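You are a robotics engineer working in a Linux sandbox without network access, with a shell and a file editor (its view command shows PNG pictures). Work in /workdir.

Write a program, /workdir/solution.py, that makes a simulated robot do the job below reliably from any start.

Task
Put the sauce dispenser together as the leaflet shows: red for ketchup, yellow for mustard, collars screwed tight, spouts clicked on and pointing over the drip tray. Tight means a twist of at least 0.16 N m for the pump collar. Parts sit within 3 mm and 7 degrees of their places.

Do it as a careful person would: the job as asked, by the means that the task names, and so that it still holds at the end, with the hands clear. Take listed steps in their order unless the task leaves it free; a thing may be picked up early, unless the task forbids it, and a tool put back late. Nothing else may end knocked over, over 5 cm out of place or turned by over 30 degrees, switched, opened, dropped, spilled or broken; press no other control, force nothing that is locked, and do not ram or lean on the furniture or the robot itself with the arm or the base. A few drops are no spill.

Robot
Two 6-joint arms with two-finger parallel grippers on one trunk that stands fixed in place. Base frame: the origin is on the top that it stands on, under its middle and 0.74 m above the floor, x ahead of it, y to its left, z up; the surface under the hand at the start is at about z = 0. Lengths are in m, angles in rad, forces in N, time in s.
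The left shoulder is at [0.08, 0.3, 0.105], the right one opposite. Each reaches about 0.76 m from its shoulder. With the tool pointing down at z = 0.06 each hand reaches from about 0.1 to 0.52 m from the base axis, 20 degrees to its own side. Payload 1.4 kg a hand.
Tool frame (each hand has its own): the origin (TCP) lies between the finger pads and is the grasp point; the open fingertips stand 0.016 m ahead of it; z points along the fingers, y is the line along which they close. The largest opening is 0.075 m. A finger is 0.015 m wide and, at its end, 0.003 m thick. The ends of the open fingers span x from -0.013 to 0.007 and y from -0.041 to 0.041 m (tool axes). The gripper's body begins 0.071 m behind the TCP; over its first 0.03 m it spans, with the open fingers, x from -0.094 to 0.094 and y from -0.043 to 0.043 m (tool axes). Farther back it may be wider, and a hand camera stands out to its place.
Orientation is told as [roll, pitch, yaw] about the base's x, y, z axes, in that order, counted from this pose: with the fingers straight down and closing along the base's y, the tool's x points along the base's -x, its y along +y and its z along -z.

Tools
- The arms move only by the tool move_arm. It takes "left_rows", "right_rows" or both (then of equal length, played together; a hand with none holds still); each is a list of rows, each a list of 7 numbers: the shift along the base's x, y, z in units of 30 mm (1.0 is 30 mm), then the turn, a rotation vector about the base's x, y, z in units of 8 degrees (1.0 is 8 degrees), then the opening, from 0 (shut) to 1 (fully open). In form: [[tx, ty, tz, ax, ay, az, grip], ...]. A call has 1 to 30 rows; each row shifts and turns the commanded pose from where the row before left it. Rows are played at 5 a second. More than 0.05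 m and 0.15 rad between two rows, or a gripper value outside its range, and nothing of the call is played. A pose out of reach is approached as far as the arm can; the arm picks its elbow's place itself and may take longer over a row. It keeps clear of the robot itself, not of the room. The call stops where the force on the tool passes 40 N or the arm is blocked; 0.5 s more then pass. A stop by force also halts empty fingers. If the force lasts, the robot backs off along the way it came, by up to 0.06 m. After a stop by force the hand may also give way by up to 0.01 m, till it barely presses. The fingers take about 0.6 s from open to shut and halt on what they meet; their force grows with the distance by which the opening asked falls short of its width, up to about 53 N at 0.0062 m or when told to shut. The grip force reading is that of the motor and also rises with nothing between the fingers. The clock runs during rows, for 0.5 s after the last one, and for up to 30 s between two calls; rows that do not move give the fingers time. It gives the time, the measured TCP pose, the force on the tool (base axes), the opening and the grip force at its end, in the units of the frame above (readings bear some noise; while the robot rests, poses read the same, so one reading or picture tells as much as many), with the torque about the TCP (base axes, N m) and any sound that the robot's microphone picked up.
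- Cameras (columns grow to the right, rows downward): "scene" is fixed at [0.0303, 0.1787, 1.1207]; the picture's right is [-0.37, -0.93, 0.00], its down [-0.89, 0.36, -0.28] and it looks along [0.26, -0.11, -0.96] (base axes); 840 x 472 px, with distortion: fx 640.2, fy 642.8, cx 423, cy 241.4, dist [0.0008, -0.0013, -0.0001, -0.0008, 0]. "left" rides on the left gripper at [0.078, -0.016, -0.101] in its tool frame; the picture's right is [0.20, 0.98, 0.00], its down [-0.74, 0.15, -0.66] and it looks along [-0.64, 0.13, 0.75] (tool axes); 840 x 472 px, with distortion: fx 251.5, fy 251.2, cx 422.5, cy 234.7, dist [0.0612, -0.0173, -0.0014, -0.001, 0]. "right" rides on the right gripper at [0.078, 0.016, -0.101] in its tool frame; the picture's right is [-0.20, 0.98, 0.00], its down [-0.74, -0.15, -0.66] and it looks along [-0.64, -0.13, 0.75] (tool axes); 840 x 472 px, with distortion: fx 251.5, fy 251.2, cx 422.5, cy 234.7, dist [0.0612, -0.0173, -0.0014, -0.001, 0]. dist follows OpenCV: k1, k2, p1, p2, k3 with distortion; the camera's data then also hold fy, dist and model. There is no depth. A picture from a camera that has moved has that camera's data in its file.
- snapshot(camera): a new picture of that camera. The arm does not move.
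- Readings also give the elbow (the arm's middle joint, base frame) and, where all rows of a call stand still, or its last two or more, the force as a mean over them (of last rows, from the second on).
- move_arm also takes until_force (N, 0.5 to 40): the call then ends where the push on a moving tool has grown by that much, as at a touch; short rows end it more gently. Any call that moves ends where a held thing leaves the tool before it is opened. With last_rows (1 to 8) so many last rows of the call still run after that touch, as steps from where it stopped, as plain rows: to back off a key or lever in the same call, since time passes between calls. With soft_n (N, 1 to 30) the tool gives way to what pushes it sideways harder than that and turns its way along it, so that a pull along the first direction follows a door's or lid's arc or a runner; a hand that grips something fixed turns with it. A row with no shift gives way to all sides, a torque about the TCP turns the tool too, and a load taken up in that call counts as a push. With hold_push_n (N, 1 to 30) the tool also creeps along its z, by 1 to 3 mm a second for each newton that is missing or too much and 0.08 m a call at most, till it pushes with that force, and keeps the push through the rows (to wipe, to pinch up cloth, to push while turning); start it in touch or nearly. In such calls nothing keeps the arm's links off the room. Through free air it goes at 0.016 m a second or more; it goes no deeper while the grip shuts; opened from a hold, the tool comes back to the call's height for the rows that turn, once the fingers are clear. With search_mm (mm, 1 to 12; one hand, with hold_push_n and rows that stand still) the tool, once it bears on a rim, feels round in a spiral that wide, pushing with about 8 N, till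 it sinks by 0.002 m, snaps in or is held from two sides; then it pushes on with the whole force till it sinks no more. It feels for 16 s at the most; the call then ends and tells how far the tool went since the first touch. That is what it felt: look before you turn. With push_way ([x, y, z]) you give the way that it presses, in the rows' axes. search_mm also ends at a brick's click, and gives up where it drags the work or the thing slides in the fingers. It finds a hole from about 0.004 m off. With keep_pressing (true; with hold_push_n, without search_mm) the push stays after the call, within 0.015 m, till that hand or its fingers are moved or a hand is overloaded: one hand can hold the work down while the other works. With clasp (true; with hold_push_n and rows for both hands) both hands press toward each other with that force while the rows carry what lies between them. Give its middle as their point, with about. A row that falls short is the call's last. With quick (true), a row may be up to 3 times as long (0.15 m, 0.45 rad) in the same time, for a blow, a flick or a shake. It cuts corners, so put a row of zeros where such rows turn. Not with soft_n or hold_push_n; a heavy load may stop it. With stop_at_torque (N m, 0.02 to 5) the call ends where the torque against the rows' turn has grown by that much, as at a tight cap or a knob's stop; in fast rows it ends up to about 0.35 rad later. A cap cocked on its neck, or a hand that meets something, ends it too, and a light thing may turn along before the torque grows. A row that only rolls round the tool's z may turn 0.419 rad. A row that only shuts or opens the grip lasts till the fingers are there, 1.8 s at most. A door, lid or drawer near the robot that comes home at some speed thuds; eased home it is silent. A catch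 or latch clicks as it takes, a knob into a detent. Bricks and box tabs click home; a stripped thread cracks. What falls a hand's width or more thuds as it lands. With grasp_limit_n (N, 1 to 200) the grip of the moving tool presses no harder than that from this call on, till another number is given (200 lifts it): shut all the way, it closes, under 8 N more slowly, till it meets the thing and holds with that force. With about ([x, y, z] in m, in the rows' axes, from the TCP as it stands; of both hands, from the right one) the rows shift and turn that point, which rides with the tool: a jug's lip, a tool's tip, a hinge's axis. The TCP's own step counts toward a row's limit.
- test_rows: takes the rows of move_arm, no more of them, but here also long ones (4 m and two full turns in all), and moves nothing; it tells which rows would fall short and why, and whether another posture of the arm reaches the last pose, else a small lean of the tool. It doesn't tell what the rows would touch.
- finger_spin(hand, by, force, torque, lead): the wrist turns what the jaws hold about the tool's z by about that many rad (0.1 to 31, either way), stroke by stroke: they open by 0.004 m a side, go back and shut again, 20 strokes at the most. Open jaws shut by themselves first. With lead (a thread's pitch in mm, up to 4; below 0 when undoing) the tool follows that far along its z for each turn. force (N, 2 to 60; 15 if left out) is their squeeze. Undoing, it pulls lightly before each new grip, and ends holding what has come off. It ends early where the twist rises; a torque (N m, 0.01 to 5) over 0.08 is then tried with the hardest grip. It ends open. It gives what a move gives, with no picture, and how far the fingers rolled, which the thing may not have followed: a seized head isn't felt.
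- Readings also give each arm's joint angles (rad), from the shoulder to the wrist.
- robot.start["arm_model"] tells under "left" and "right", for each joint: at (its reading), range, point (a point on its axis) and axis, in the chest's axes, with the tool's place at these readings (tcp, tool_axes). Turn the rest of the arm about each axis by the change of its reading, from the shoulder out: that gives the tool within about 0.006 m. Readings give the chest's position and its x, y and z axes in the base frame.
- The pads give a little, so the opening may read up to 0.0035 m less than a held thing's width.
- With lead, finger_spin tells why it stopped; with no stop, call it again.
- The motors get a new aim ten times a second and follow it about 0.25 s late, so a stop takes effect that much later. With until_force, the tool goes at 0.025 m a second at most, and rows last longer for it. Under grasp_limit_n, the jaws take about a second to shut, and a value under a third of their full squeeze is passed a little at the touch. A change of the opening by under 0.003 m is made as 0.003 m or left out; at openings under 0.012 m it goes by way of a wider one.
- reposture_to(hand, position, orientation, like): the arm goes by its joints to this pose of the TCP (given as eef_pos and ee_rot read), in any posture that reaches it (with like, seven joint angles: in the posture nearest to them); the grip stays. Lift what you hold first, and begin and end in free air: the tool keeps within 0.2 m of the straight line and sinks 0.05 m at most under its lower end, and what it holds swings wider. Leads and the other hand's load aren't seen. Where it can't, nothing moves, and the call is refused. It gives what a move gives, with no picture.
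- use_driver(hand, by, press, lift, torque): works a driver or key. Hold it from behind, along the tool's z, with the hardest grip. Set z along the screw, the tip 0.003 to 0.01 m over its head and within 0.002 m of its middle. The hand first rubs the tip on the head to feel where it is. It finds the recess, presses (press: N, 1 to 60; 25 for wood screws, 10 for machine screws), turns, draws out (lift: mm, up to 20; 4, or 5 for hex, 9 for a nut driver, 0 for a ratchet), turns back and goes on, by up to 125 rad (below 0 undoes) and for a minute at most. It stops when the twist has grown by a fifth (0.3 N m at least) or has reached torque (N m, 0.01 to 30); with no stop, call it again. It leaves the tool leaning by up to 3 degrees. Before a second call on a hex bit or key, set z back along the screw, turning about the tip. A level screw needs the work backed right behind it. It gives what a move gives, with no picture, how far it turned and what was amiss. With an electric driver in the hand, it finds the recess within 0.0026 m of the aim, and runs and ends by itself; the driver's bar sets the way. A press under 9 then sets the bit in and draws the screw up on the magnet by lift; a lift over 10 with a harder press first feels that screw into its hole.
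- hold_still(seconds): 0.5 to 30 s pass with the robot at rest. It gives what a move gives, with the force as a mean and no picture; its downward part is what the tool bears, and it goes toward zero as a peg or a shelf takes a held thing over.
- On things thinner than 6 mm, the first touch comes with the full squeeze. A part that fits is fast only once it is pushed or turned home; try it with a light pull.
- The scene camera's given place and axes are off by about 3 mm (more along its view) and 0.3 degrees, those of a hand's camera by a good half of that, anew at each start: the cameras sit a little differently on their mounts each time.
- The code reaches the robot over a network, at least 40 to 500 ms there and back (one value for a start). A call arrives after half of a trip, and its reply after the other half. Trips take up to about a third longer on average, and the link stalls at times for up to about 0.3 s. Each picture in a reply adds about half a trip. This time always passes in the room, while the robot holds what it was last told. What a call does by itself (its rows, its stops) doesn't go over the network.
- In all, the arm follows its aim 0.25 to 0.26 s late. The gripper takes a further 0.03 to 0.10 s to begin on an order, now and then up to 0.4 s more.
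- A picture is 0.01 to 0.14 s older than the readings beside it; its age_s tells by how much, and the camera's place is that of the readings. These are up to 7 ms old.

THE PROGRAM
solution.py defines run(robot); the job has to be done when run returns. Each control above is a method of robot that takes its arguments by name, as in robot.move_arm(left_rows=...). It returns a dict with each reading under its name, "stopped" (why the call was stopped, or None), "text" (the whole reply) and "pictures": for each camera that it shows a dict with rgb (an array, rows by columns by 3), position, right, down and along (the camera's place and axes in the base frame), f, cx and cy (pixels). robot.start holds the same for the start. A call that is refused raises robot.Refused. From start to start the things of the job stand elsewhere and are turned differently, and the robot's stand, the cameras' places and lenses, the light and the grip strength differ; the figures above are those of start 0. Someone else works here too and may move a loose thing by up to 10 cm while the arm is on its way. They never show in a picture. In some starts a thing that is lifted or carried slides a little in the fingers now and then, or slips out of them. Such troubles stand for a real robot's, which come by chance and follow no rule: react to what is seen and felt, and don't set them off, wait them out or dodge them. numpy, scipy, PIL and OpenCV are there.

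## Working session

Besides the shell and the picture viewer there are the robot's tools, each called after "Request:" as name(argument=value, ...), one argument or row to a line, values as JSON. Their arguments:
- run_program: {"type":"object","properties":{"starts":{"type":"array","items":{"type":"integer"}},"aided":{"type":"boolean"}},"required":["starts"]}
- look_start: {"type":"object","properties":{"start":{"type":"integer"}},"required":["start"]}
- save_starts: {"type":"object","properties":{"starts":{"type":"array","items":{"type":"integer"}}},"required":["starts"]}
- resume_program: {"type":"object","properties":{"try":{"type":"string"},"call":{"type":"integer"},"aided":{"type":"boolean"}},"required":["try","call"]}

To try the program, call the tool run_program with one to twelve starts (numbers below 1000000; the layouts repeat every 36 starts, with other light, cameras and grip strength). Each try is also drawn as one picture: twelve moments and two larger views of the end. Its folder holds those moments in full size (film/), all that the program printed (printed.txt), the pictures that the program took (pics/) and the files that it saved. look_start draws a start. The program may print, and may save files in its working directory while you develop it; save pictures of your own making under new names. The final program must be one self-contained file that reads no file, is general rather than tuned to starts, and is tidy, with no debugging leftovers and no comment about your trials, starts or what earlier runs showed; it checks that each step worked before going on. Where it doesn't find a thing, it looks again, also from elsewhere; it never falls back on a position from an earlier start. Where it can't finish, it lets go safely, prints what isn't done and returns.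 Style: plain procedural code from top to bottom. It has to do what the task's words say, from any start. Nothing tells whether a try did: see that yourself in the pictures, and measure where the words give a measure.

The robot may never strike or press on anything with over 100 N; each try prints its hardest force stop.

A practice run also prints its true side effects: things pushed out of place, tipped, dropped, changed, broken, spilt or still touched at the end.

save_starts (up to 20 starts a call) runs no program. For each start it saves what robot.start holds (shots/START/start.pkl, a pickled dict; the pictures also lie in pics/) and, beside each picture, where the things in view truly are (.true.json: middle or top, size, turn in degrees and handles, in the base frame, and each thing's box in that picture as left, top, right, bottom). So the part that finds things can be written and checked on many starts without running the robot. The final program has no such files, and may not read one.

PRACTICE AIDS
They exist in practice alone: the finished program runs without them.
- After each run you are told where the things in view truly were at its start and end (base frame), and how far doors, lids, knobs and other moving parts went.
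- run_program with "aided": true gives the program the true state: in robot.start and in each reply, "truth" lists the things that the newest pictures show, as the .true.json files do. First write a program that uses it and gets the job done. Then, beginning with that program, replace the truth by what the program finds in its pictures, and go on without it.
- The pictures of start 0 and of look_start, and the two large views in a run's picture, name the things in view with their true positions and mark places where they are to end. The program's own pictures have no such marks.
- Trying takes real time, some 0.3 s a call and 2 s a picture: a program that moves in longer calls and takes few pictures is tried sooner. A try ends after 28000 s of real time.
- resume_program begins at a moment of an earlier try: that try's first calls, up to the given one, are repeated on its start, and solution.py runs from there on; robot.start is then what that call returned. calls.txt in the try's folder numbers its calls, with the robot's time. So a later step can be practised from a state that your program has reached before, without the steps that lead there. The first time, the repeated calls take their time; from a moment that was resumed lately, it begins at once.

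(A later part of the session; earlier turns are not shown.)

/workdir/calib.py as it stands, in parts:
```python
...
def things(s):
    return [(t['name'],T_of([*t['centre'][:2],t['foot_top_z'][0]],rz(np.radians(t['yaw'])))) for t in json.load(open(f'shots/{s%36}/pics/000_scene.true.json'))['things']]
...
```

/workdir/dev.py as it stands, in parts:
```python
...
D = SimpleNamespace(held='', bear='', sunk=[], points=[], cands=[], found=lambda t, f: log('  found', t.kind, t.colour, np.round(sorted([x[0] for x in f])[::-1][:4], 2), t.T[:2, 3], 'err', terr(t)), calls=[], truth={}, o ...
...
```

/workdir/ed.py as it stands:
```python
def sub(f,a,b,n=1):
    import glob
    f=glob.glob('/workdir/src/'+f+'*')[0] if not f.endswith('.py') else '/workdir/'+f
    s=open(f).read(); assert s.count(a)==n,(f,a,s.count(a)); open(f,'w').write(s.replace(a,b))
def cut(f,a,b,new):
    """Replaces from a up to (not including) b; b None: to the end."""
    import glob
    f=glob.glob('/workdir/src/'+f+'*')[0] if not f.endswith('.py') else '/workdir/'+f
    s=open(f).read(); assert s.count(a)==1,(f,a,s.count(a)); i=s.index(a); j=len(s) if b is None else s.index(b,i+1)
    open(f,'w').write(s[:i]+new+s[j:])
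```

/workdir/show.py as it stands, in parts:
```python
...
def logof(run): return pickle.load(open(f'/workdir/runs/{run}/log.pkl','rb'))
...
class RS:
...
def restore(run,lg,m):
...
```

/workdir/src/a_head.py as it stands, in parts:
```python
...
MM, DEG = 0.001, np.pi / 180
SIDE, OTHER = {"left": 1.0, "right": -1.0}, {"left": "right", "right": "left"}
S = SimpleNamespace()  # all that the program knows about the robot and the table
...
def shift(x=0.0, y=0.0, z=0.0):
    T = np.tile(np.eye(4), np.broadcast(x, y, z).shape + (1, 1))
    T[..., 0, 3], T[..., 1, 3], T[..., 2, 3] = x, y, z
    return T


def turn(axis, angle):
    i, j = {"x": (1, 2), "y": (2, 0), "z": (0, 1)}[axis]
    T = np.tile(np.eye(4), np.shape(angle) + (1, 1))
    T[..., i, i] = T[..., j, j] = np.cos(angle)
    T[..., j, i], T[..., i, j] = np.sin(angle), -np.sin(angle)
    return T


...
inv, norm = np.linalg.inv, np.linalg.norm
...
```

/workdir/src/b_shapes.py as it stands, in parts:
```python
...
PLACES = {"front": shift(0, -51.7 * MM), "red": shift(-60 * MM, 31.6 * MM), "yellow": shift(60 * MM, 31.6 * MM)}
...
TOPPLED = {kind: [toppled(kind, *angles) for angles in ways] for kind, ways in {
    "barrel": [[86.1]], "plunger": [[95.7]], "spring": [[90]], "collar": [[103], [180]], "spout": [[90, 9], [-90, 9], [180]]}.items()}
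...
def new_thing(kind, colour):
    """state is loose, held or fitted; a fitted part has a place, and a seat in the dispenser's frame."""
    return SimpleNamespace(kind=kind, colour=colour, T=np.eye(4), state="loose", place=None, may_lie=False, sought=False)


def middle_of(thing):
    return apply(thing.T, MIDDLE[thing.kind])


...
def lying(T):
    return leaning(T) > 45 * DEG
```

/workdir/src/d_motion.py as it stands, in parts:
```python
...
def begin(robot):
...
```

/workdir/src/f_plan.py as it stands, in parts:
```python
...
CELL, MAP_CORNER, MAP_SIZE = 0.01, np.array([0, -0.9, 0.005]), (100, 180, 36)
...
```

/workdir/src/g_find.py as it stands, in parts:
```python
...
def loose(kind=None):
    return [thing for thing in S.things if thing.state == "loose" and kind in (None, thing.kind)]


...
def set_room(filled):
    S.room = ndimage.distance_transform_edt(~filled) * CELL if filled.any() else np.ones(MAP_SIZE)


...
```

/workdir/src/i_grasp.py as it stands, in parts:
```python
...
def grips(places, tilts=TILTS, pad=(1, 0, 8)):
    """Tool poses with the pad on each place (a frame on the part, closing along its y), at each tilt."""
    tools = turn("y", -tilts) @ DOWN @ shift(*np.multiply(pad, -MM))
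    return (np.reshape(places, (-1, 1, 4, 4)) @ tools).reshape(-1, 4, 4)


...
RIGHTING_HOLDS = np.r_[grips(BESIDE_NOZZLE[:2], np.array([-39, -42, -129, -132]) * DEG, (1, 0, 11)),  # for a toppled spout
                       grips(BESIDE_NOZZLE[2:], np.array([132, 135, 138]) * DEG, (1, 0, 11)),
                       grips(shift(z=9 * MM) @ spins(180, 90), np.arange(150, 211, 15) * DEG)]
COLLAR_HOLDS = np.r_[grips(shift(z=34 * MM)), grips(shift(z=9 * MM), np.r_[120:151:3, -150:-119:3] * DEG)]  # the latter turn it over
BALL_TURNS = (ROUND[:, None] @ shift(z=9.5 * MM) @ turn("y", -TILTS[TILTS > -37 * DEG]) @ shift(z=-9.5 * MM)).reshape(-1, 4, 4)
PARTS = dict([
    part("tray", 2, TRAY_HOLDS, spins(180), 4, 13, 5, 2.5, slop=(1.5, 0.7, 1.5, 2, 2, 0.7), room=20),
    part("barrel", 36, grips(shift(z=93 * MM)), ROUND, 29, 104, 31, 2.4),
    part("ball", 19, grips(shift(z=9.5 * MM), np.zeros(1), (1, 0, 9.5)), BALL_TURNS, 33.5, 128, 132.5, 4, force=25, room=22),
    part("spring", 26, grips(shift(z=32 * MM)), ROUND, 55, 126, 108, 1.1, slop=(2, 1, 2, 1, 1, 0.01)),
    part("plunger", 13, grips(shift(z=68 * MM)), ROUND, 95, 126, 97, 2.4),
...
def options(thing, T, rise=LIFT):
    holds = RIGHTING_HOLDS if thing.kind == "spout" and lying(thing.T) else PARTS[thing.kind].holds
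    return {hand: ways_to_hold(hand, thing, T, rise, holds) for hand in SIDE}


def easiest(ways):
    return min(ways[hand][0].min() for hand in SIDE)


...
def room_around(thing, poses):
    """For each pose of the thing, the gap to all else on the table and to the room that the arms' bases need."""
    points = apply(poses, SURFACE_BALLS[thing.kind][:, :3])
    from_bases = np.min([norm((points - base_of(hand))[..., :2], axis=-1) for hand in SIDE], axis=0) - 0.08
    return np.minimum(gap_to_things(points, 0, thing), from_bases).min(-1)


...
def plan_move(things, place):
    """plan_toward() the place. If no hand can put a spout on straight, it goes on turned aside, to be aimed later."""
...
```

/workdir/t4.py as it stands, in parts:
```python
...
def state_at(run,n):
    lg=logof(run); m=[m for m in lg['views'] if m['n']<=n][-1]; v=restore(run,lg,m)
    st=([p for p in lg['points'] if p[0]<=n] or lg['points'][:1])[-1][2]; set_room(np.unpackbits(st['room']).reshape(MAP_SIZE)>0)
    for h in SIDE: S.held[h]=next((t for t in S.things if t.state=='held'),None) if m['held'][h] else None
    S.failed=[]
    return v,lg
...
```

```bash
cd /workdir && for d in runs/04[0-7]_* runs/05*; do n=$(grep -c DONE $d/dbg.txt); s=$(grep "SETBACK.*slipped" $d/dbg.txt | sed -E 's/.*SETBACK the ([a-z]+) .*/\1/' | tr '\n' ' '); [ -n "$s" ] && echo "$(basename $d) done $n: $s"; done; ls -d runs/04[0-7]_* runs/05* | wc -l; grep -n "TOPPLED" src/b_shapes.py; sed -n '/^TOPPLED/,/^$/p' src/b_shapes.py
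```

```text
040_start43 done 13: spout 
040_start61 done 4: barrel barrel ball 
040_start88 done 13: tray 
041_start69 done 13: spout 
041_start79 done 11: spout 
043_start79 done 2: spout 
044_start78 done 13: spout 
052_start141 done 11: plunger 
052_start145 done 13: spout 
053_start142 done 2: barrel 
053_start151 done 13: tray 
053_start153 done 2: barrel barrel 
92
77:TOPPLED = {kind: [toppled(kind, *angles) for angles in ways] for kind, ways in {
TOPPLED = {kind: [toppled(kind, *angles) for angles in ways] for kind, ways in {
    "barrel": [[86.1]], "plunger": [[95.7]], "spring": [[90]], "collar": [[103], [180]], "spout": [[90, 9], [-90, 9], [180]]}.items()}
```

```bash
cd /workdir && cat src/b_shapes.py; cat t4.py
```

```text
# ---------------------------------------------------------------- the parts' shapes (mm)

def solid(form, T, size):
    return SimpleNamespace(form=form, T=T, back=inv(T), size=np.array(size, float) * MM)


def cylinder(radius, z0, z1, x=0, y=0, top=None):
    return solid("cylinder", shift(x * MM, y * MM, z0 * MM), [radius, top or radius, z1 - z0])


def tube(radius, a, b):
    along = np.subtract(b, a)
    return solid("cylinder", pose(np.multiply(a, MM), axes_along(along)), [radius, radius, norm(along)])


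def box(low, high):
    return solid("box", shift(*np.add(low, high) / 2 * MM), np.subtract(high, low) / 2)


def ring(radius, z, x=0, y=0):
    return solid("ring", shift(x * MM, y * MM, z * MM), [radius])


def rim(x, y, z):
    return solid("rim", shift(z=z * MM), [x, y, 0])


SHAPES = {
    "dispenser": [box([-115, -18.4, 0], [115, 81.6, 90]), box([-99.7, -81.5, 0], [99.7, -18.4, 10.3])]
    + [s for x in (-60, 60) for s in (cylinder(24, 90, 104, x, 31.6), ring(18.4, 104, x, 31.6))],
    "tray": [box([-93.6, -23.6, 2.5], [93.6, 23.6, 22]), rim(92, 22, 22)],
    "barrel": [cylinder(18, 2.3, 75), cylinder(23, 75, 79), cylinder(18, 79, 97), ring(13.9, 97),
               cylinder(15.8, 0, 2.3, top=18)],
    "ball": [solid("sphere", shift(z=9.5 * MM), [9.5])],
    "spring": [cylinder(12.7, 0.3, 39.7)],
    "plunger": [cylinder(10.8, 0, 2.3, top=13), cylinder(13, 2.3, 16), cylinder(6.8, 16, 78), cylinder(6.8, 78, 80, top=5)],
    "collar": [cylinder(29, 0, 18.7), cylinder(29, 18.7, 23, top=23.7), cylinder(23.7, 23, 40), ring(7.4, 40), ring(24.7, 0)],
    "spout": [cylinder(17, 0, 26), cylinder(17, 26, 30, top=14), tube(4.2, [0, 0, 19.5], [0, -73, 19.5]),
              tube(4.2, [0, -73, 19.5], [0, -81, 9.3]), ring(7.2, 0)],
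    "rest": [box([-50, -20, 0], [50, 20, 14])],
}
NOZZLE = np.r_[np.linspace([0, -22, 19.5], [0, -70, 19.5], 13), np.linspace([0, -74, 18], [0, -79, 12], 3)] * MM  # its middle line
LABELS = {"red": box([-105, -18.7, 50], [-15, -18.4, 75]), "yellow": box([15, -18.7, 50], [105, -18.4, 75])}
SHAPES["dispenser"] += LABELS.values()
PLACES = {"front": shift(0, -51.7 * MM), "red": shift(-60 * MM, 31.6 * MM), "yellow": shift(60 * MM, 31.6 * MM)}

ANGLES = (np.arange(48) + 0.5) * 2 * np.pi / 48
CIRCLE = np.c_[np.cos(ANGLES), np.sin(ANGLES), 0 * ANGLES]
CORNERS = np.array([[x, y, z] for x in (-1, 1) for y in (-1, 1) for z in (-1, 1)], float)
BOX_EDGES = [(a, b) for a in CORNERS for b in CORNERS if (b >= a).all() and (b - a).sum() == 2]
RIM_EDGES = [(a, b) for a, b in BOX_EDGES if b[2] < 0]


def corners(s):
    """Points whose convex hull is the solid."""
    if s.form == "box":
        return apply(s.T, np.vstack([np.linspace(a, b, 9) for a, b in BOX_EDGES]) * s.size)
    if s.form == "sphere":
        return apply(s.T, np.vstack([CIRCLE[::3] * np.cos(a) + [0, 0, np.sin(a)] for a in np.arange(-3, 4) / 2]) * s.size)
    return apply(s.T, np.vstack([CIRCLE[::2] * s.size[0], CIRCLE[::2] * s.size[1] + [0, 0, s.size[2]]]))


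SOLIDS = {kind: [s for s in shape if s.form not in ("ring", "rim")] for kind, shape in SHAPES.items()}  # the others are mere edges
HULLS = {kind: [corners(s) for s in solids] for kind, solids in SOLIDS.items()}
POINTS = {kind: np.vstack(hulls) for kind, hulls in HULLS.items()}
MIDDLE = {kind: (points.min(0) + points.max(0)) / 2 for kind, points in POINTS.items()}
RADIUS = {kind: norm(points - MIDDLE[kind], axis=1).max() for kind, points in POINTS.items()}


def toppled(kind, angle, dip=0):
    """The pose in which a part rests on the table once it has tipped over by the angle, and rolled by dip."""
    T = turn("x", dip * DEG) @ turn("y", angle * DEG) @ shift(z=-MIDDLE[kind][2])
    return shift(z=-apply(T, POINTS[kind])[:, 2].min()) @ T


TOPPLED = {kind: [toppled(kind, *angles) for angles in ways] for kind, ways in {
    "barrel": [[86.1]], "plunger": [[95.7]], "spring": [[90]], "collar": [[103], [180]], "spout": [[90, 9], [-90, 9], [180]]}.items()}


def distance_to(kind, points):
    """Signed distance of points (in the part's frame) from the part."""
    nearest = np.full(points.shape[:-1], np.inf)
    for s in SOLIDS[kind]:
        p = apply(s.back, points)
        if s.form == "box":
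            d = abs(p) - s.size
        elif s.form == "sphere":
            d = norm(p, axis=-1, keepdims=True) - s.size
        else:
            d = np.stack([norm(p[..., :2], axis=-1) - s.size[:2].max(), abs(p[..., 2] - s.size[2] / 2) - s.size[2] / 2], -1)
        nearest = np.minimum(nearest, norm(np.maximum(d, 0), axis=-1) + np.minimum(d.max(-1), 0))
    return nearest


def hides(kind, points, eye):
    """Which points the part hides from the eye (all in the part's frame)."""
    hidden = np.zeros(len(points), bool)
    for s in SOLIDS[kind]:
        p = apply(s.back, points)
        ray = apply(s.back, eye) - p + 1e-12
        enter, leave = np.zeros(len(p)), np.ones(len(p))
        slabs = []
        if s.form == "box":
            slabs = [(k, 2e-5 - s.size[k], s.size[k] - 2e-5) for k in range(3)]
        else:
            n = 3 if s.form == "sphere" else 2
            a, b = (ray[:, :n] ** 2).sum(1), (p[:, :n] * ray[:, :n]).sum(1)
            root = np.sqrt(np.maximum(b * b - a * ((p[:, :n] ** 2).sum(1) - (s.size[:2].min() - 2e-4) ** 2), 0))
            enter, leave = np.maximum(enter, (-b - root) / a), np.minimum(leave, (root - b) / a)
            if n == 2:
                slabs = [(2, 2e-5, s.size[2] - 2e-5)]
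        for k, low, high in slabs:
            t0, t1 = (low - p[:, k]) / ray[:, k], (high - p[:, k]) / ray[:, k]
            enter, leave = np.maximum(enter, np.minimum(t0, t1)), np.minimum(leave, np.maximum(t0, t1))
        hidden |= leave > enter + 1e-6
    return hidden


def mirrored_horizon(eye):
    """On a mirror ball of radius 1: the border of the part that doesn't show the table."""
    normals = eye / norm(eye) + CIRCLE
    return normals / norm(normals, axis=1, keepdims=True)


def outline(kind, eye):
    """The part's edges and silhouette as seen from the eye: points, and steps to their neighbours."""
    points, steps = [], []
    for s in SHAPES[kind]:
        e = apply(s.back, eye)
        rings, lines = [], []
        if s.form == "ring":
            rings = [CIRCLE * s.size]
        elif s.form == "sphere":
            rings = [mirrored_horizon(e) * s.size]
        elif s.form in ("box", "rim"):
            lines = np.array(BOX_EDGES if s.form == "box" else RIM_EDGES) * s.size
        else:
            rings = [CIRCLE * s.size[0], CIRCLE * s.size[1] + [0, 0, s.size[2]]]
            for side in (-1, 1):
                a = np.arctan2(e[1], e[0]) + side * np.arccos(min(1, s.size[0] / (norm(e[:2]) + 1e-9)))
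                out = np.array([np.cos(a), np.sin(a), 0])
                lines.append((out * s.size[0], out * s.size[1] + [0, 0, s.size[2]]))
        for r in rings:
            points.append(apply(s.T, r))
            steps.append((np.roll(r, -1, 0) - np.roll(r, 1, 0)) / 2 @ s.T[:3, :3].T)
        for a, b in lines:
            n = min(int(norm(b - a) / (2.5 * MM)), 40)
            if n:
                points.append(apply(s.T, a + (b - a) * (np.arange(n)[:, None] + 0.5) / n))
                steps.append(np.tile(s.T[:3, :3] @ (b - a) / n, (n, 1)))
    return np.vstack(points), np.vstack(steps)


def new_thing(kind, colour):
    """state is loose, held or fitted; a fitted part has a place, and a seat in the dispenser's frame."""
    return SimpleNamespace(kind=kind, colour=colour, T=np.eye(4), state="loose", place=None, may_lie=False, sought=False)


def middle_of(thing):
    return apply(thing.T, MIDDLE[thing.kind])


def lowest(thing):
    return apply(thing.T, POINTS[thing.kind])[:, 2].min()


def displacement(thing, before):
    """How far any point of the thing is from where an earlier pose has it."""
    return norm(apply(thing.T, POINTS[thing.kind]) - apply(before, POINTS[thing.kind]), axis=1).max()


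def lying(T):
    return leaning(T) > 45 * DEG

from show import *
import show
def state_at(run,n):
    lg=logof(run); m=[m for m in lg['views'] if m['n']<=n][-1]; v=restore(run,lg,m)
    st=([p for p in lg['points'] if p[0]<=n] or lg['points'][:1])[-1][2]; set_room(np.unpackbits(st['room']).reshape(MAP_SIZE)>0)
    for h in SIDE: S.held[h]=next((t for t in S.things if t.state=='held'),None) if m['held'][h] else None
    S.failed=[]
    return v,lg
if __name__=='__main__':
  for n in (117,152):
    v,lg=state_at('040_start43',n); hand='left'; t=S.held[hand]
    print(n,S.q, t.T[:3,3], clearance(hand,S.q[hand][None],S.opening[hand],other_arm=True))
    for spot in list(free_spots(t))[:60]:
        c,tool=ways_to_hold(hand,t,spot,LIFT,inv(t.in_hand)[None])
        if np.isfinite(c[0]):
            q=joints_for(hand,shift(z=LIFT)@tool[0]); 
            print(spot[:2,3],round(heading(spot)/DEG),c.round(1),q.round(2),(clearance(hand,q[None],S.opening[hand],other_arm=True)/MM).round(),(clearance(hand,q[None],S.opening[hand])/MM).round(),find_path(hand,q) is not None)
```

```bash
cd /workdir && python3 - <<'E'
from show import *
lg=logof('053_start153')
for m in lg['views']:
    if m['n'] in (195,209,266,352,432,441,447):
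        print(m['n'],[ (t['name'],np.round(t['middle'],3).tolist(),np.round(t['size'],3).tolist()) for t in (m['truth'].values() if isinstance(m['truth'],dict) else m['truth']) if 'barrel' in t['name'] or 'spring' in t['name']])
E
python3 show.py 053_start153 200 203 206 209 -r -c 2 -s 1; sed -n '/^def in_the_way/,/^def edge_terms/p' src/e_sight.py; sed -n '/^def look(/,/^def /p' src/e_sight.py
```

```text
def in_the_way(view, points, but):
    """Which points other things hide."""
    eye, hidden = view.T[:3, 3], np.zeros(len(points), bool)
    rays = (points - eye) / norm(points - eye, axis=1, keepdims=True)
    for thing in S.things:
        near = norm(np.cross(rays, middle_of(thing) - eye), axis=1) < RADIUS[thing.kind]
        if thing is not but and near.any():
            back = inv(thing.T)
            hidden[near] |= hides(thing.kind, apply(back, points[near]), apply(back, eye))
    return hidden


def edge_offsets(view, pixels, normals, reach, outermost):
    """Along each normal: the distance to the likeliest edge in the picture, and its strength."""
    pitch = 0.5 if reach <= 6 else 1.0
    along = np.arange(-reach - 1, reach + 1.01, pitch)
    profile = 0
    for side in (-1, 0, 1):
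        grid = ((pixels + side * normals[:, ::-1] * [1, -1])[:, None] + along[:, None] * normals[:, None]).astype(np.float32)
        profile = profile + cv2.remap(view.image, grid, None, cv2.INTER_LINEAR, borderMode=cv2.BORDER_REPLICATE) / 3
    slope = norm(profile[:, 2:] - profile[:, :-2], axis=2) / (2 * pitch)
    before, here, after, along = slope[:, :-2], slope[:, 1:-1], slope[:, 2:], along[2:-2]
    merit = ((here >= before) & (here > after)) * np.sqrt(here)
    merit = np.minimum(merit, 3) * np.exp(along / 2 / reach) if outermost else merit * np.exp(-(along / reach) ** 2)
    best = np.arange(len(pixels)), merit.argmax(1)
    a, b, c = before[best], here[best], after[best]
    return along[best[1]] + pitch * np.clip(0.5 * (a - c) / np.minimum(a - 2 * b + c, -1e-6), -0.5, 0.5), b * (merit[best] > 0)


def sharp_edges(kind, points, steps, eye):
    """Of a part's edges, those with something farther off behind them: its silhouette, and the near inside of the tray's rim."""
    across = np.cross(steps, points - eye)
    sides = (points - eye) @ (across / norm(across, axis=1, keepdims=True)).T
    sharp = np.minimum(sides.max(0), -sides.min(0)) < 0.3 * MM
    if kind == "tray":
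        inner = (abs(points[:, :2]) < POINTS[kind].max(0)[:2] - MM).all(1)
        sharp = np.where(inner, across[:, 2] * np.cross(steps, points)[:, 2] < 0, sharp)
    return sharp


def edge_terms(view, thing, pivot, reach):
def look(camera):
    return view_of(camera, S.robot.snapshot(camera=camera)["pictures"][camera])


# ---------------------------------------------------------------- fitting shapes to edges

SWELL = {"spring": 1.0}  # by how many pixels a whole outline may look wider or narrower; a quarter for the rest
TRUST = 0.1  # neighbouring edge points err alike, so each counts for this much of a measurement
SHINY = ("ball", "spring")  # these mirror their surroundings and show few true edges


def in_the_way(view, points, but):Traceback (most recent call last):
  File "<stdin>", line 5, in <module>
KeyError: 'middle'
```

View /workdir/v/a.png

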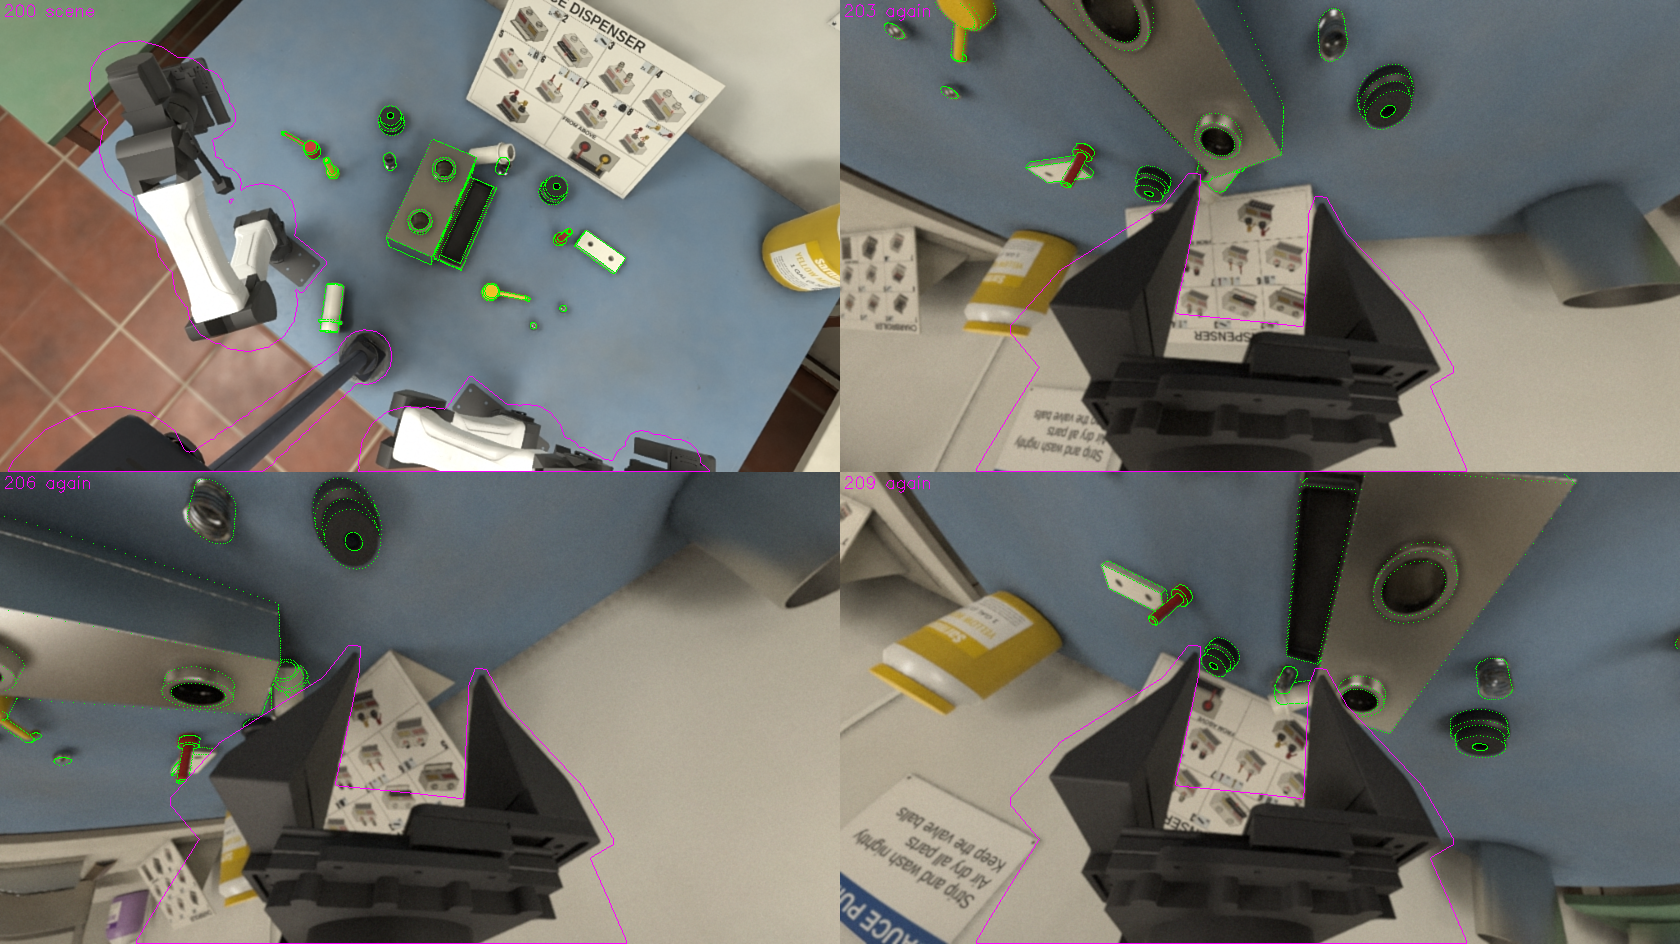

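```bash
cd /workdir && cat dev.py; sed -n 1,200p src/d_motion.py
```

```text
# ================================================================ DEV
import sys as _sys, pickle as _pickle, copy as _copy, time as _time, traceback as _tb, os as _os
np.set_printoptions(precision=3, suppress=True, linewidth=200)
D = SimpleNamespace(held='', bear='', sunk=[], points=[], cands=[], found=lambda t, f: log('  found', t.kind, t.colour, np.round(sorted([x[0] for x in f])[::-1][:4], 2), t.T[:2, 3], 'err', terr(t)), calls=[], truth={}, out=None, views=[], n=0, t0=_time.process_time())
KIND = {'sauce dispenser': 'dispenser', 'drip tray': 'tray', 'pump barrel': 'barrel', 'valve ball': 'ball', 'pump spring': 'spring',
        'pump plunger': 'plunger', 'pump collar': 'collar', 'pump spout': 'spout', 'ball rest': 'rest'}


def log(*a):
    print(f"[{D.n} {getattr(S, 'reply', {}).get('time', 0):.0f}s]", *a, file=D.out or _sys.stdout, flush=True)


class Rec:
    def __init__(self, robot):
        self.r, self.start, self.Refused = robot, robot.start, robot.Refused
        D.calls.append(('start', {}, robot.start))
        D.truth = robot.start.get('truth')

    def __getattr__(self, name):
        def call(**kw):
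            try:
                r = getattr(self.r, name)(**kw)
            except self.Refused as e:
                log('REFUSED', name, e); D.calls.append((name, kw, str(e)))
                raise
            D.n += 1
            std = ('time', 'left_', 'right_', 'chest', 'stops so far', 'left joints', 'right joints', 'truth')
            note = ' | '.join(l for l in r['text'].split('\n') if not l.startswith(std))
            if name != 'snapshot' and (note or r['stopped']):
                log('  NOTE', name, r['stopped'], note[:400])
            if r.get('truth') and name == 'snapshot':
                D.truth = r['truth']
            slim = dict(r)
            if r.get('pictures'):
                slim['pictures'] = {c: {k: (v if k != 'rgb' else D.n) for k, v in p.items()} for c, p in r['pictures'].items()}
            D.calls.append((name, kw, slim))
            return r
        return call


def true_things(truth=None):
    out = []
    for t in truth or D.truth or []:
        if t['name'] in KIND:
            k = KIND[t['name']]
            T = shift(*t['centre'][:2], t['foot_top_z'][0]) @ turn('z', t['yaw'] * DEG)
            out.append((k, T @ shift(y=0.035) if k == 'spout' else T, t))
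    return out


def truth_of(thing):
    c = [(norm(np.array(t['centre']) - middle_of(thing)), T, t) for k, T, t in true_things() if k == thing.kind]
    return min(c, key=lambda x: x[0])[2] if c else None


def brief(t):
    return t and (t['name'], t['centre'], t['yaw'], t['tilt'], t['foot_top_z'])


def mark(tag, view):
    """Keeps the program's belief at a picture, for drawing it later."""
    D.views.append(dict(tag=tag, n=view.n, camera=view.camera, T=view.T.copy(), f=view.f, centre=view.centre, dist=view.dist,
                        things=_copy.deepcopy(S.things), q=dict(S.q), opening=dict(S.opening), calibration=dict(S.calibration),
                        robot=np.packbits(view.robot), truth=D.truth, grip=dict(S.grip), held={h: bool(t) for h, t in S.held.items()},
                        extra={k: _copy.deepcopy(getattr(S, k)) for k in ('scene_error', 'slack')}))


def terr(thing):
    t = truth_of(thing)
    if not t:
        return None
    e = (middle_of(thing) - t['centre']) / MM
    if thing.kind in HEADINGS:
        period = 360 if thing.kind in ('spout', 'dispenser') else 180
        e = np.r_[e, (heading(thing.T) / DEG - t['yaw'] + period / 2) % period - period / 2]
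    return e.round(1)


def rel_err(thing):
    e, d = terr(thing), terr(S.dispenser)
    return None if e is None or d is None else ((e[:3] - d[:3]).round(1), truth_of(thing)['tilt'])


def checkpoint(steps):
    state = {k: v for k, v in vars(S).items() if k not in ('robot', 'reply')}
    state['room'] = np.packbits(S.room == 0)
    D.points.append((D.n, list(steps), _copy.deepcopy(state)))
    dump()


def dump():
    _pickle.dump(dict(calls=D.calls, views=D.views, points=D.points, first=getattr(D, 'first', None)), open('log.pkl', 'wb'))


_run = run


def run(robot):
    D.out = open('dbg.txt', 'w')
    robot = Rec(robot)
    try:
        if RESUME:
            resumed(robot, *RESUME)
        else:
            _run(robot)
    except Exception:
        log(_tb.format_exc())
        print(_tb.format_exc()[-600:])
    log('cpu', round(_time.process_time() - D.t0), 'rss', __import__('resource').getrusage(0).ru_maxrss // 1000)
    dump()


def resume(robot, run, n):
    """Takes up the state that an earlier try had at its checkpoint at call n."""
    lg = _pickle.load(open(f'/workdir/runs/{run}/log.pkl', 'rb'))
    D.first = lg.get('first') or lg['calls'][0][2]
    at, steps, state = [p for p in lg['points'] if p[0] <= n][-1]
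    S.failed, S.thuds = [], 0
    vars(S).update(state)
    for t in S.things + S.missing:
        vars(t).setdefault('sought', False)
    set_room(np.unpackbits(state['room']).reshape(MAP_SIZE) > 0)
    D.n, S.robot = n, robot
    take_readings(robot.start)
    if at != n:
        S.command, S.synced = dict(S.q), dict.fromkeys(SIDE, False)
        S.grip = {h: min(1, S.opening[h] / FULL_OPENING) for h in SIDE}
    return steps


def resumed(robot, run, n, then=None):
    steps = resume(robot, run, n)
    if then:
        return globals()[then](steps)
    while steps and carry_out(*steps[0]):
        steps.pop(0)
        checkpoint(steps)
    for hand in SIDE:
        park(hand)
    print('left', steps)

# ---------------------------------------------------------------- moving

def read_pose(reply, hand):
    axes = Rotation.from_euler("xyz", reply[hand + "_ee_rot"]).as_matrix()
    return pose(reply[hand + "_eef_pos"], axes) @ DOWN


def take_readings(reply):
    S.reply = reply
    S.snaps += "snap" in reply["text"] or "click" in reply["text"]
    S.thuds += "thud" in reply["text"]
    for hand in SIDE:
        S.q[hand] = solve_joints(hand, read_pose(reply, hand))
        S.opening[hand] = reply[hand + "_opening"]
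        if S.held[hand]:
            S.held[hand].T = tool_now(hand) @ S.held[hand].in_hand


def begin(robot):
    S.robot, S.snaps, S.thuds, S.scene_error, S.room = robot, 0, 0, np.zeros(6), np.ones(MAP_SIZE)
    S.things, S.missing = [], [new_thing(*wanted) for wanted in WANTED]
    S.ghosts, S.barred, S.failed = [], [], []
    S.dispenser = S.missing[0]
    S.q, S.opening, S.held, S.synced = {}, {}, dict.fromkeys(SIDE), dict.fromkeys(SIDE, False)
    S.grip = dict.fromkeys(SIDE, 1.0)
    S.kick = {hand: np.array([KICK, KICK]) for hand in SIDE}
    S.calibration = {hand: np.zeros(15) for hand in SIDE}
    S.slack = {hand: np.eye(4) for hand in SIDE}  # what the last picture showed of an arm's remaining error
    take_readings(robot.start)
    S.home, S.command = dict(S.q), dict(S.q)
    S.mount = {hand: inv(read_pose(robot.start, hand)) @ camera_pose(robot.start["pictures"][hand]) for hand in SIDE}


def tool_now(hand):
    return tool_at(hand, S.q[hand])


def rows_through(hand, commands):
    """Rows of move_arm that take the commanded joint angles through the given ones."""
    rows, before = [], S.command[hand]
    for q in np.clip(commands, JOINT_LOW + 0.004, JOINT_HIGH - 0.004):
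        for count in range(1, 200):
            poses = links(hand, np.linspace(before, q, count + 1))[-1]
            shifts = np.diff(poses[:, :3, 3], axis=0)
            turns = Rotation.from_matrix(poses[1:, :3, :3] @ np.swapaxes(poses[:-1, :3, :3], 1, 2)).as_rotvec()
            if norm(shifts, axis=1).max() < 0.048 and norm(turns, axis=1).max() < 0.145:
                break
        rows += np.c_[shifts / 0.03, turns / (8 * DEG), [S.grip[hand]] * count].tolist()
        before = q
    S.command[hand] = before
    return rows


def send(hand, commands, **options):
    """Plays joint commands. False if the call was cut short; the command is then no longer known."""
    rows = rows_through(hand, commands)
    for k in range(0, len(rows), 30):
        take_readings(S.robot.move_arm(**{hand + "_rows": rows[k:k + 30]}, **options))
        astray = k + 30 >= len(rows) and abs(S.q[hand] - S.command[hand]).max() > 0.35
        if S.reply["stopped"] or "would meet" in S.reply["text"] or astray:
            S.command, S.synced = dict(S.q), dict.fromkeys(SIDE, False)
            return False
    return True


def resync(hand):
    """Where the command isn't known: commands the pose that the hand has."""
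    if S.synced[hand]:
        return
    q = np.clip(S.q[hand], JOINT_LOW + 0.05, JOINT_HIGH - 0.05)
    T = links(hand, q)[-1]
    angles = Rotation.from_matrix((T @ inv(DOWN))[:3, :3]).as_euler("xyz")
    try:
        take_readings(S.robot.reposture_to(hand=hand, position=T[:3, 3].tolist(), orientation=angles.tolist(),
                                           like=S.reply[hand + "_joint angles"]))
    except S.robot.Refused:
        return
    S.command[hand], S.synced[hand] = q, True


def leading(hand, path):
    """Commands for a path of joint readings, each leading its joint by the friction."""
    before, lead, commands = S.q[hand], np.zeros(6), []
    for q in path:
        moving = abs(q - before) > 2.5e-3
        lead = np.where(moving, np.sign(q - before) * FRICTION, lead)
        before = np.where(moving, q, before)
        commands.append(q + lead)
    return np.array(commands + commands[-1:]) + DROOP


def follow(hand, path):
    """Moves along a path of joint readings. The last command lies where friction holds the joints best."""
    resync(hand)
    return send(hand, [*leading(hand, path), path[-1] + DROOP])


def relax(hand):
    resync(hand)
    send(hand, [S.q[hand] + DROOP])


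def line_to(hand, goal, step=12 * MM):
    """Joint readings along the straight line to the goal, or None if it leaves the arm's reach."""
    start = tool_now(hand)
    whole = difference(goal, start)
    count = int(max(norm(whole[:3]) / step, norm(whole[3:]) / (6 * step))) + 1
    path = joints_for(hand, np.array([nudged(start, whole * min(k / (count - 0.6), 1)) for k in range(1, count + 1)]))
    return path if joint_room(path).min() > -0.03 else None


def glide(hand, goal, step=12 * MM):
    path = line_to(hand, goal, step)
    return path is not None and follow(hand, path)


def pulse(hand, steps):
    """Jogs joints by small steps: a short command past their stiction, then back to rest."""
    resync(hand)
    start, way = S.q[hand], np.sign(steps)
    which = (way > 0).astype(int), np.arange(6)
    rest = start + DROOP + steps
    send(hand, [rest + way * S.kick[hand][which], rest])
    short = (start + steps - S.q[hand]) * way
    S.kick[hand][which] = np.clip(S.kick[hand][which] + np.clip(0.8 * short, -4e-3, 4e-3), 0.6 * KICK, 1.6 * KICK)


JOINT_SETS = [list(joints) for n in (1, 2, 3, 4) for joints in combinations(range(6), n)]


def trim(hand, goal, point, weights):
    """Brings a point of the tool nearer to where the goal pose has it, by the joints that do so most surely.

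    weights (6x6) says how much each part of the error matters.
    """
    J = weights @ jacobian(hand, point)
    wanted = weights @ difference(goal @ shift(*point), tool_now(hand) @ shift(*point))
    options = []
    for joints in JOINT_SETS:
        steps = np.zeros(6)
        steps[joints] = np.linalg.lstsq(J[:, joints], wanted, rcond=None)[0]
        scatter = norm(J, axis=0) * (steps != 0) * (JUMP + 0.2 * abs(steps))
        options.append((norm(J @ steps - wanted) ** 2 + 0.5 * scatter @ scatter, steps))
    steps = min(options, key=lambda option: option[0])[1]
    pulse(hand, steps * min(1, 0.03 / abs(steps).max()))


def settle(hand, goal, within=1.5 * MM, tries=6):
    """Brings the tool to the goal by its readings. Gives by how much it misses it."""
    weights = np.diag([1, 1, 1, 0.03, 0.03, 0.03])
    for attempt in range(tries + 1):
        miss = norm(weights @ difference(goal, tool_now(hand)))
        if miss < within * (1 + 0.15 * attempt) or attempt == tries:
            return miss
        S.synced[hand] &= attempt != 3
        if miss > 9 * MM:
            glide(hand, goal)
        else:
            trim(hand, goal, np.zeros(3), weights)


def set_grip(hand, opening, force=200):
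    S.grip[hand] = float(np.clip(opening / FULL_OPENING, 0, 1))
    take_readings(S.robot.move_arm(**{hand + "_rows": [[0.0] * 6 + [S.grip[hand]]] * 2}, grasp_limit_n=force))
```

```bash
cd /workdir && cat > e.py <<'E'
from ed import *
sub('i_','''BALL_TURNS =''','''CARRYING_HOLDS = {kind: grips(shift(z=np.array(heights) * MM), np.r_[-126:-44:9, 45:127:9] * DEG)  # across a toppled part's middle
                  for kind, heights in {"barrel": (25, 48), "plunger": (45,), "spring": (20,)}.items()}
BALL_TURNS =''')
sub('i_','''    holds = RIGHTING_HOLDS if thing.kind == "spout" and lying(thing.T) else PARTS[thing.kind].holds
''','''    holds = PARTS[thing.kind].holds
    if lying(thing.T):
        holds = RIGHTING_HOLDS if thing.kind == "spout" else np.r_[holds, CARRYING_HOLDS.get(thing.kind, holds[:0])]
''')
E
python3 e.py; cat > t14.py <<'E'
from t4 import *
import time
def tb(lg,kind):
    return [ (t['centre'],t['yaw'],t['tilt'],t['foot_top_z']) for t in D.truth if kind in t['name']]
v,lg=state_at('053_start142',298); print(tb(lg,'barrel'))
S.barred=[]
for yaw in (90,-90,86,-86):
    b=new_thing('barrel',None); b.may_lie=True
    b.T=shift(0.367,0.455)@turn('z',yaw*DEG)@TOPPLED['barrel'][0]; S.things.append(b)
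    t0=time.time(); w=options(b,b.T); p=plan_move([b],'yellow')
    print(yaw,{h:w[h][0].min() for h in w},p.thing.kind,p.hand,p.cost,p.direct,time.time()-t0); S.things.pop()
for n in (447,653):
    v,lg=state_at('053_start153',n+14); print(tb(lg,'barrel'))
    m=[m for m in lg['views'] if m['n']>=n and any(t.kind=='barrel' and t.state=='loose' for t in m['things'])][0]; v=restore('053_start153',lg,m)
    set_room(np.unpackbits(lg['points'][-1][2]['room']).reshape(MAP_SIZE)>0)
    b=loose('barrel')[0]; t0=time.time(); w=options(b,b.T); p=plan_move([b],'yellow')
    print(m['n'],middle_of(b),b.T[:3,2],{h:w[h][0].min() for h in w},p.thing.kind,p.hand,p.cost,p.direct,time.time()-t0)
E
python3 t14.py
```

```text
[([0.288, 0.479, 0.078], 135.0, 0, [0.029, 0.126]), ([0.367, 0.453, 0.02], 16.0, 86, [-0.015, 0.056])]
90 {'left': np.float64(inf), 'right': np.float64(inf)} collar left 10.276567120375933 False 7.541292667388916
-90 {'left': np.float64(inf), 'right': np.float64(inf)} collar left 10.342765463324135 False 9.152462720870972
86 {'left': np.float64(inf), 'right': np.float64(inf)} collar left 10.363451213818367 False 7.382976055145264
-86 {'left': np.float64(inf), 'right': np.float64(inf)} collar left 10.483082293936466 False 9.069316148757935
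[([0.277, 0.072, 0.078], 58.0, 0, [0.029, 0.126]), ([0.555, 0.082, 0.021], 61.0, 86, [-0.014, 0.056])]
455 [0.553 0.082 0.021] [ 0.822 -0.565  0.068] {'left': np.float64(inf), 'right': np.float64(7.634489955681729)} barrel right 11.07518199473671 False 19.910568237304688
[([0.277, 0.072, 0.078], 58.0, 0, [0.029, 0.126]), ([0.487, 0.169, 0.02], 71.0, 86, [-0.011, 0.052])]
653 [0.484 0.171 0.021] [ 0.947 -0.313  0.068] {'left': np.float64(0.8584408449987545), 'right': np.float64(inf)} barrel left 4.370831401303841 False 18.771942615509033
```

```bash
cd /workdir && cat > t15.py <<'E'
from t4 import *
kind=sys.argv[1]; step={'barrel':2,'spring':6,'plunger':8,'collar':10,'spout':12,'ball':4}[kind]
rng=np.random.default_rng(int(sys.argv[2]))
from collections import Counter
res=Counter(); 
for run in sorted(glob.glob('runs/05[01]_*'))[int(sys.argv[2])%2::2]:
    lg=logof(run[5:]); begin(RS(lg['calls'][0][2])); st=lg['points'][step-1][2]; vars(S).update(st); set_room(np.unpackbits(st['room']).reshape(MAP_SIZE)>0); S.failed=[]; S.barred=[]
    S.slack={h:np.eye(4) for h in SIDE}
    b=loose(kind)[0]; a=b.T[:3,3].copy(); g=(S.dispenser.T@PLACES['red'])[:3,3]; n=0; out=''
    while n<12:
        p=a+(g-a)*rng.uniform(0,1)+rng.normal(size=3)*0.07
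        b.T=shift(*p[:2])@turn('z',rng.uniform(0,7))@TOPPLED[kind][rng.integers(len(TOPPLED[kind]))]
        r=room_around(b,b.T)
        if r<0: 
            if r<-0.03: continue
            continue
        n+=1
        c=easiest(options(b,b.T)); how='ok' if c<12 else None
        if not how:
            ev=S.things
            for o in loose():
                if o.kind in PARTS and 0<norm(middle_of(o)-middle_of(b))<0.28 and not how:
                    S.things=[t for t in ev if t is not o]
                    if easiest(options(b,b.T))<12: how='clear'
                    S.things=ev
        if not how:
            T=b.T
            for d in (.06,-.06,.11,-.11):
                b.T=shift(*(T[:3,2]*[d,d,0]))@T
                if room_around(b,b.T)>0 and easiest(options(b,b.T))<12: how='drag'
            b.T=T
        res[how]+=1; out+=f' {how}({r*1000:.0f})' if how!='ok' else ' .'
    print(run,out,flush=True)
print(kind,res)
E
(python3 t15.py barrel 0; python3 t15.py spring 0; python3 t15.py collar 0) > v/o1.txt & (python3 t15.py plunger 1; python3 t15.py spout 1;  python3 t15.py barrel 1) > v/o2.txt; wait; cat v/o1.txt v/o2.txt | grep -v "^runs[^(]*$"
```

```text
barrel Counter({'ok': 108})
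runs/050_start120  drag(0) . . . . . . . . None(30) . .
runs/050_start124  . None(52) . . . None(33) . . None(13) drag(5) . .
runs/050_start126  . . . . . . . . . drag(1) . .
runs/050_start128  . . None(34) . drag(12) None(3) None(17) . drag(30) . . .
runs/051_start136  None(14) . . . drag(1) . . . . . . .
spring Counter({'ok': 94, None: 8, 'drag': 6})
runs/050_start128  None(32) . . . . None(7) . . . . None(9) .
collar Counter({'ok': 105, None: 3})
runs/050_start123  . . . . . . None(7) . . . . .
runs/050_start125  None(1) . . None(42) . None(10) . . . . None(29) .
runs/051_start133  . . . . None(13) . . . . . . .
plunger Counter({'ok': 102, None: 6})
runs/050_start121  . None(16) . None(49) drag(15) drag(41) None(15) None(34) . . . None(9)
runs/050_start123  None(1) . . drag(60) . . . drag(60) . . . .
runs/050_start125  None(35) . . . . . . . . . . .
runs/050_start127  . None(4) . drag(7) drag(9) . . . . None(5) . .
runs/051_start129  . . drag(60) drag(3) . . . . . None(39) . None(1)
runs/051_start133  None(39) None(13) . . . None(5) None(2) None(57) None(7) None(20) clear(23) None(5)
runs/051_start135  . . . . . . . . . . . drag(55)
runs/051_start137  . . . . None(33) . . . . . . .
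spout Counter({'ok': 78, None: 20, 'drag': 9, 'clear': 1})
runs/050_start127  . . . . . . . drag(2) None(3) . . .
barrel Counter({'ok': 106, 'drag': 1, None: 1})
```

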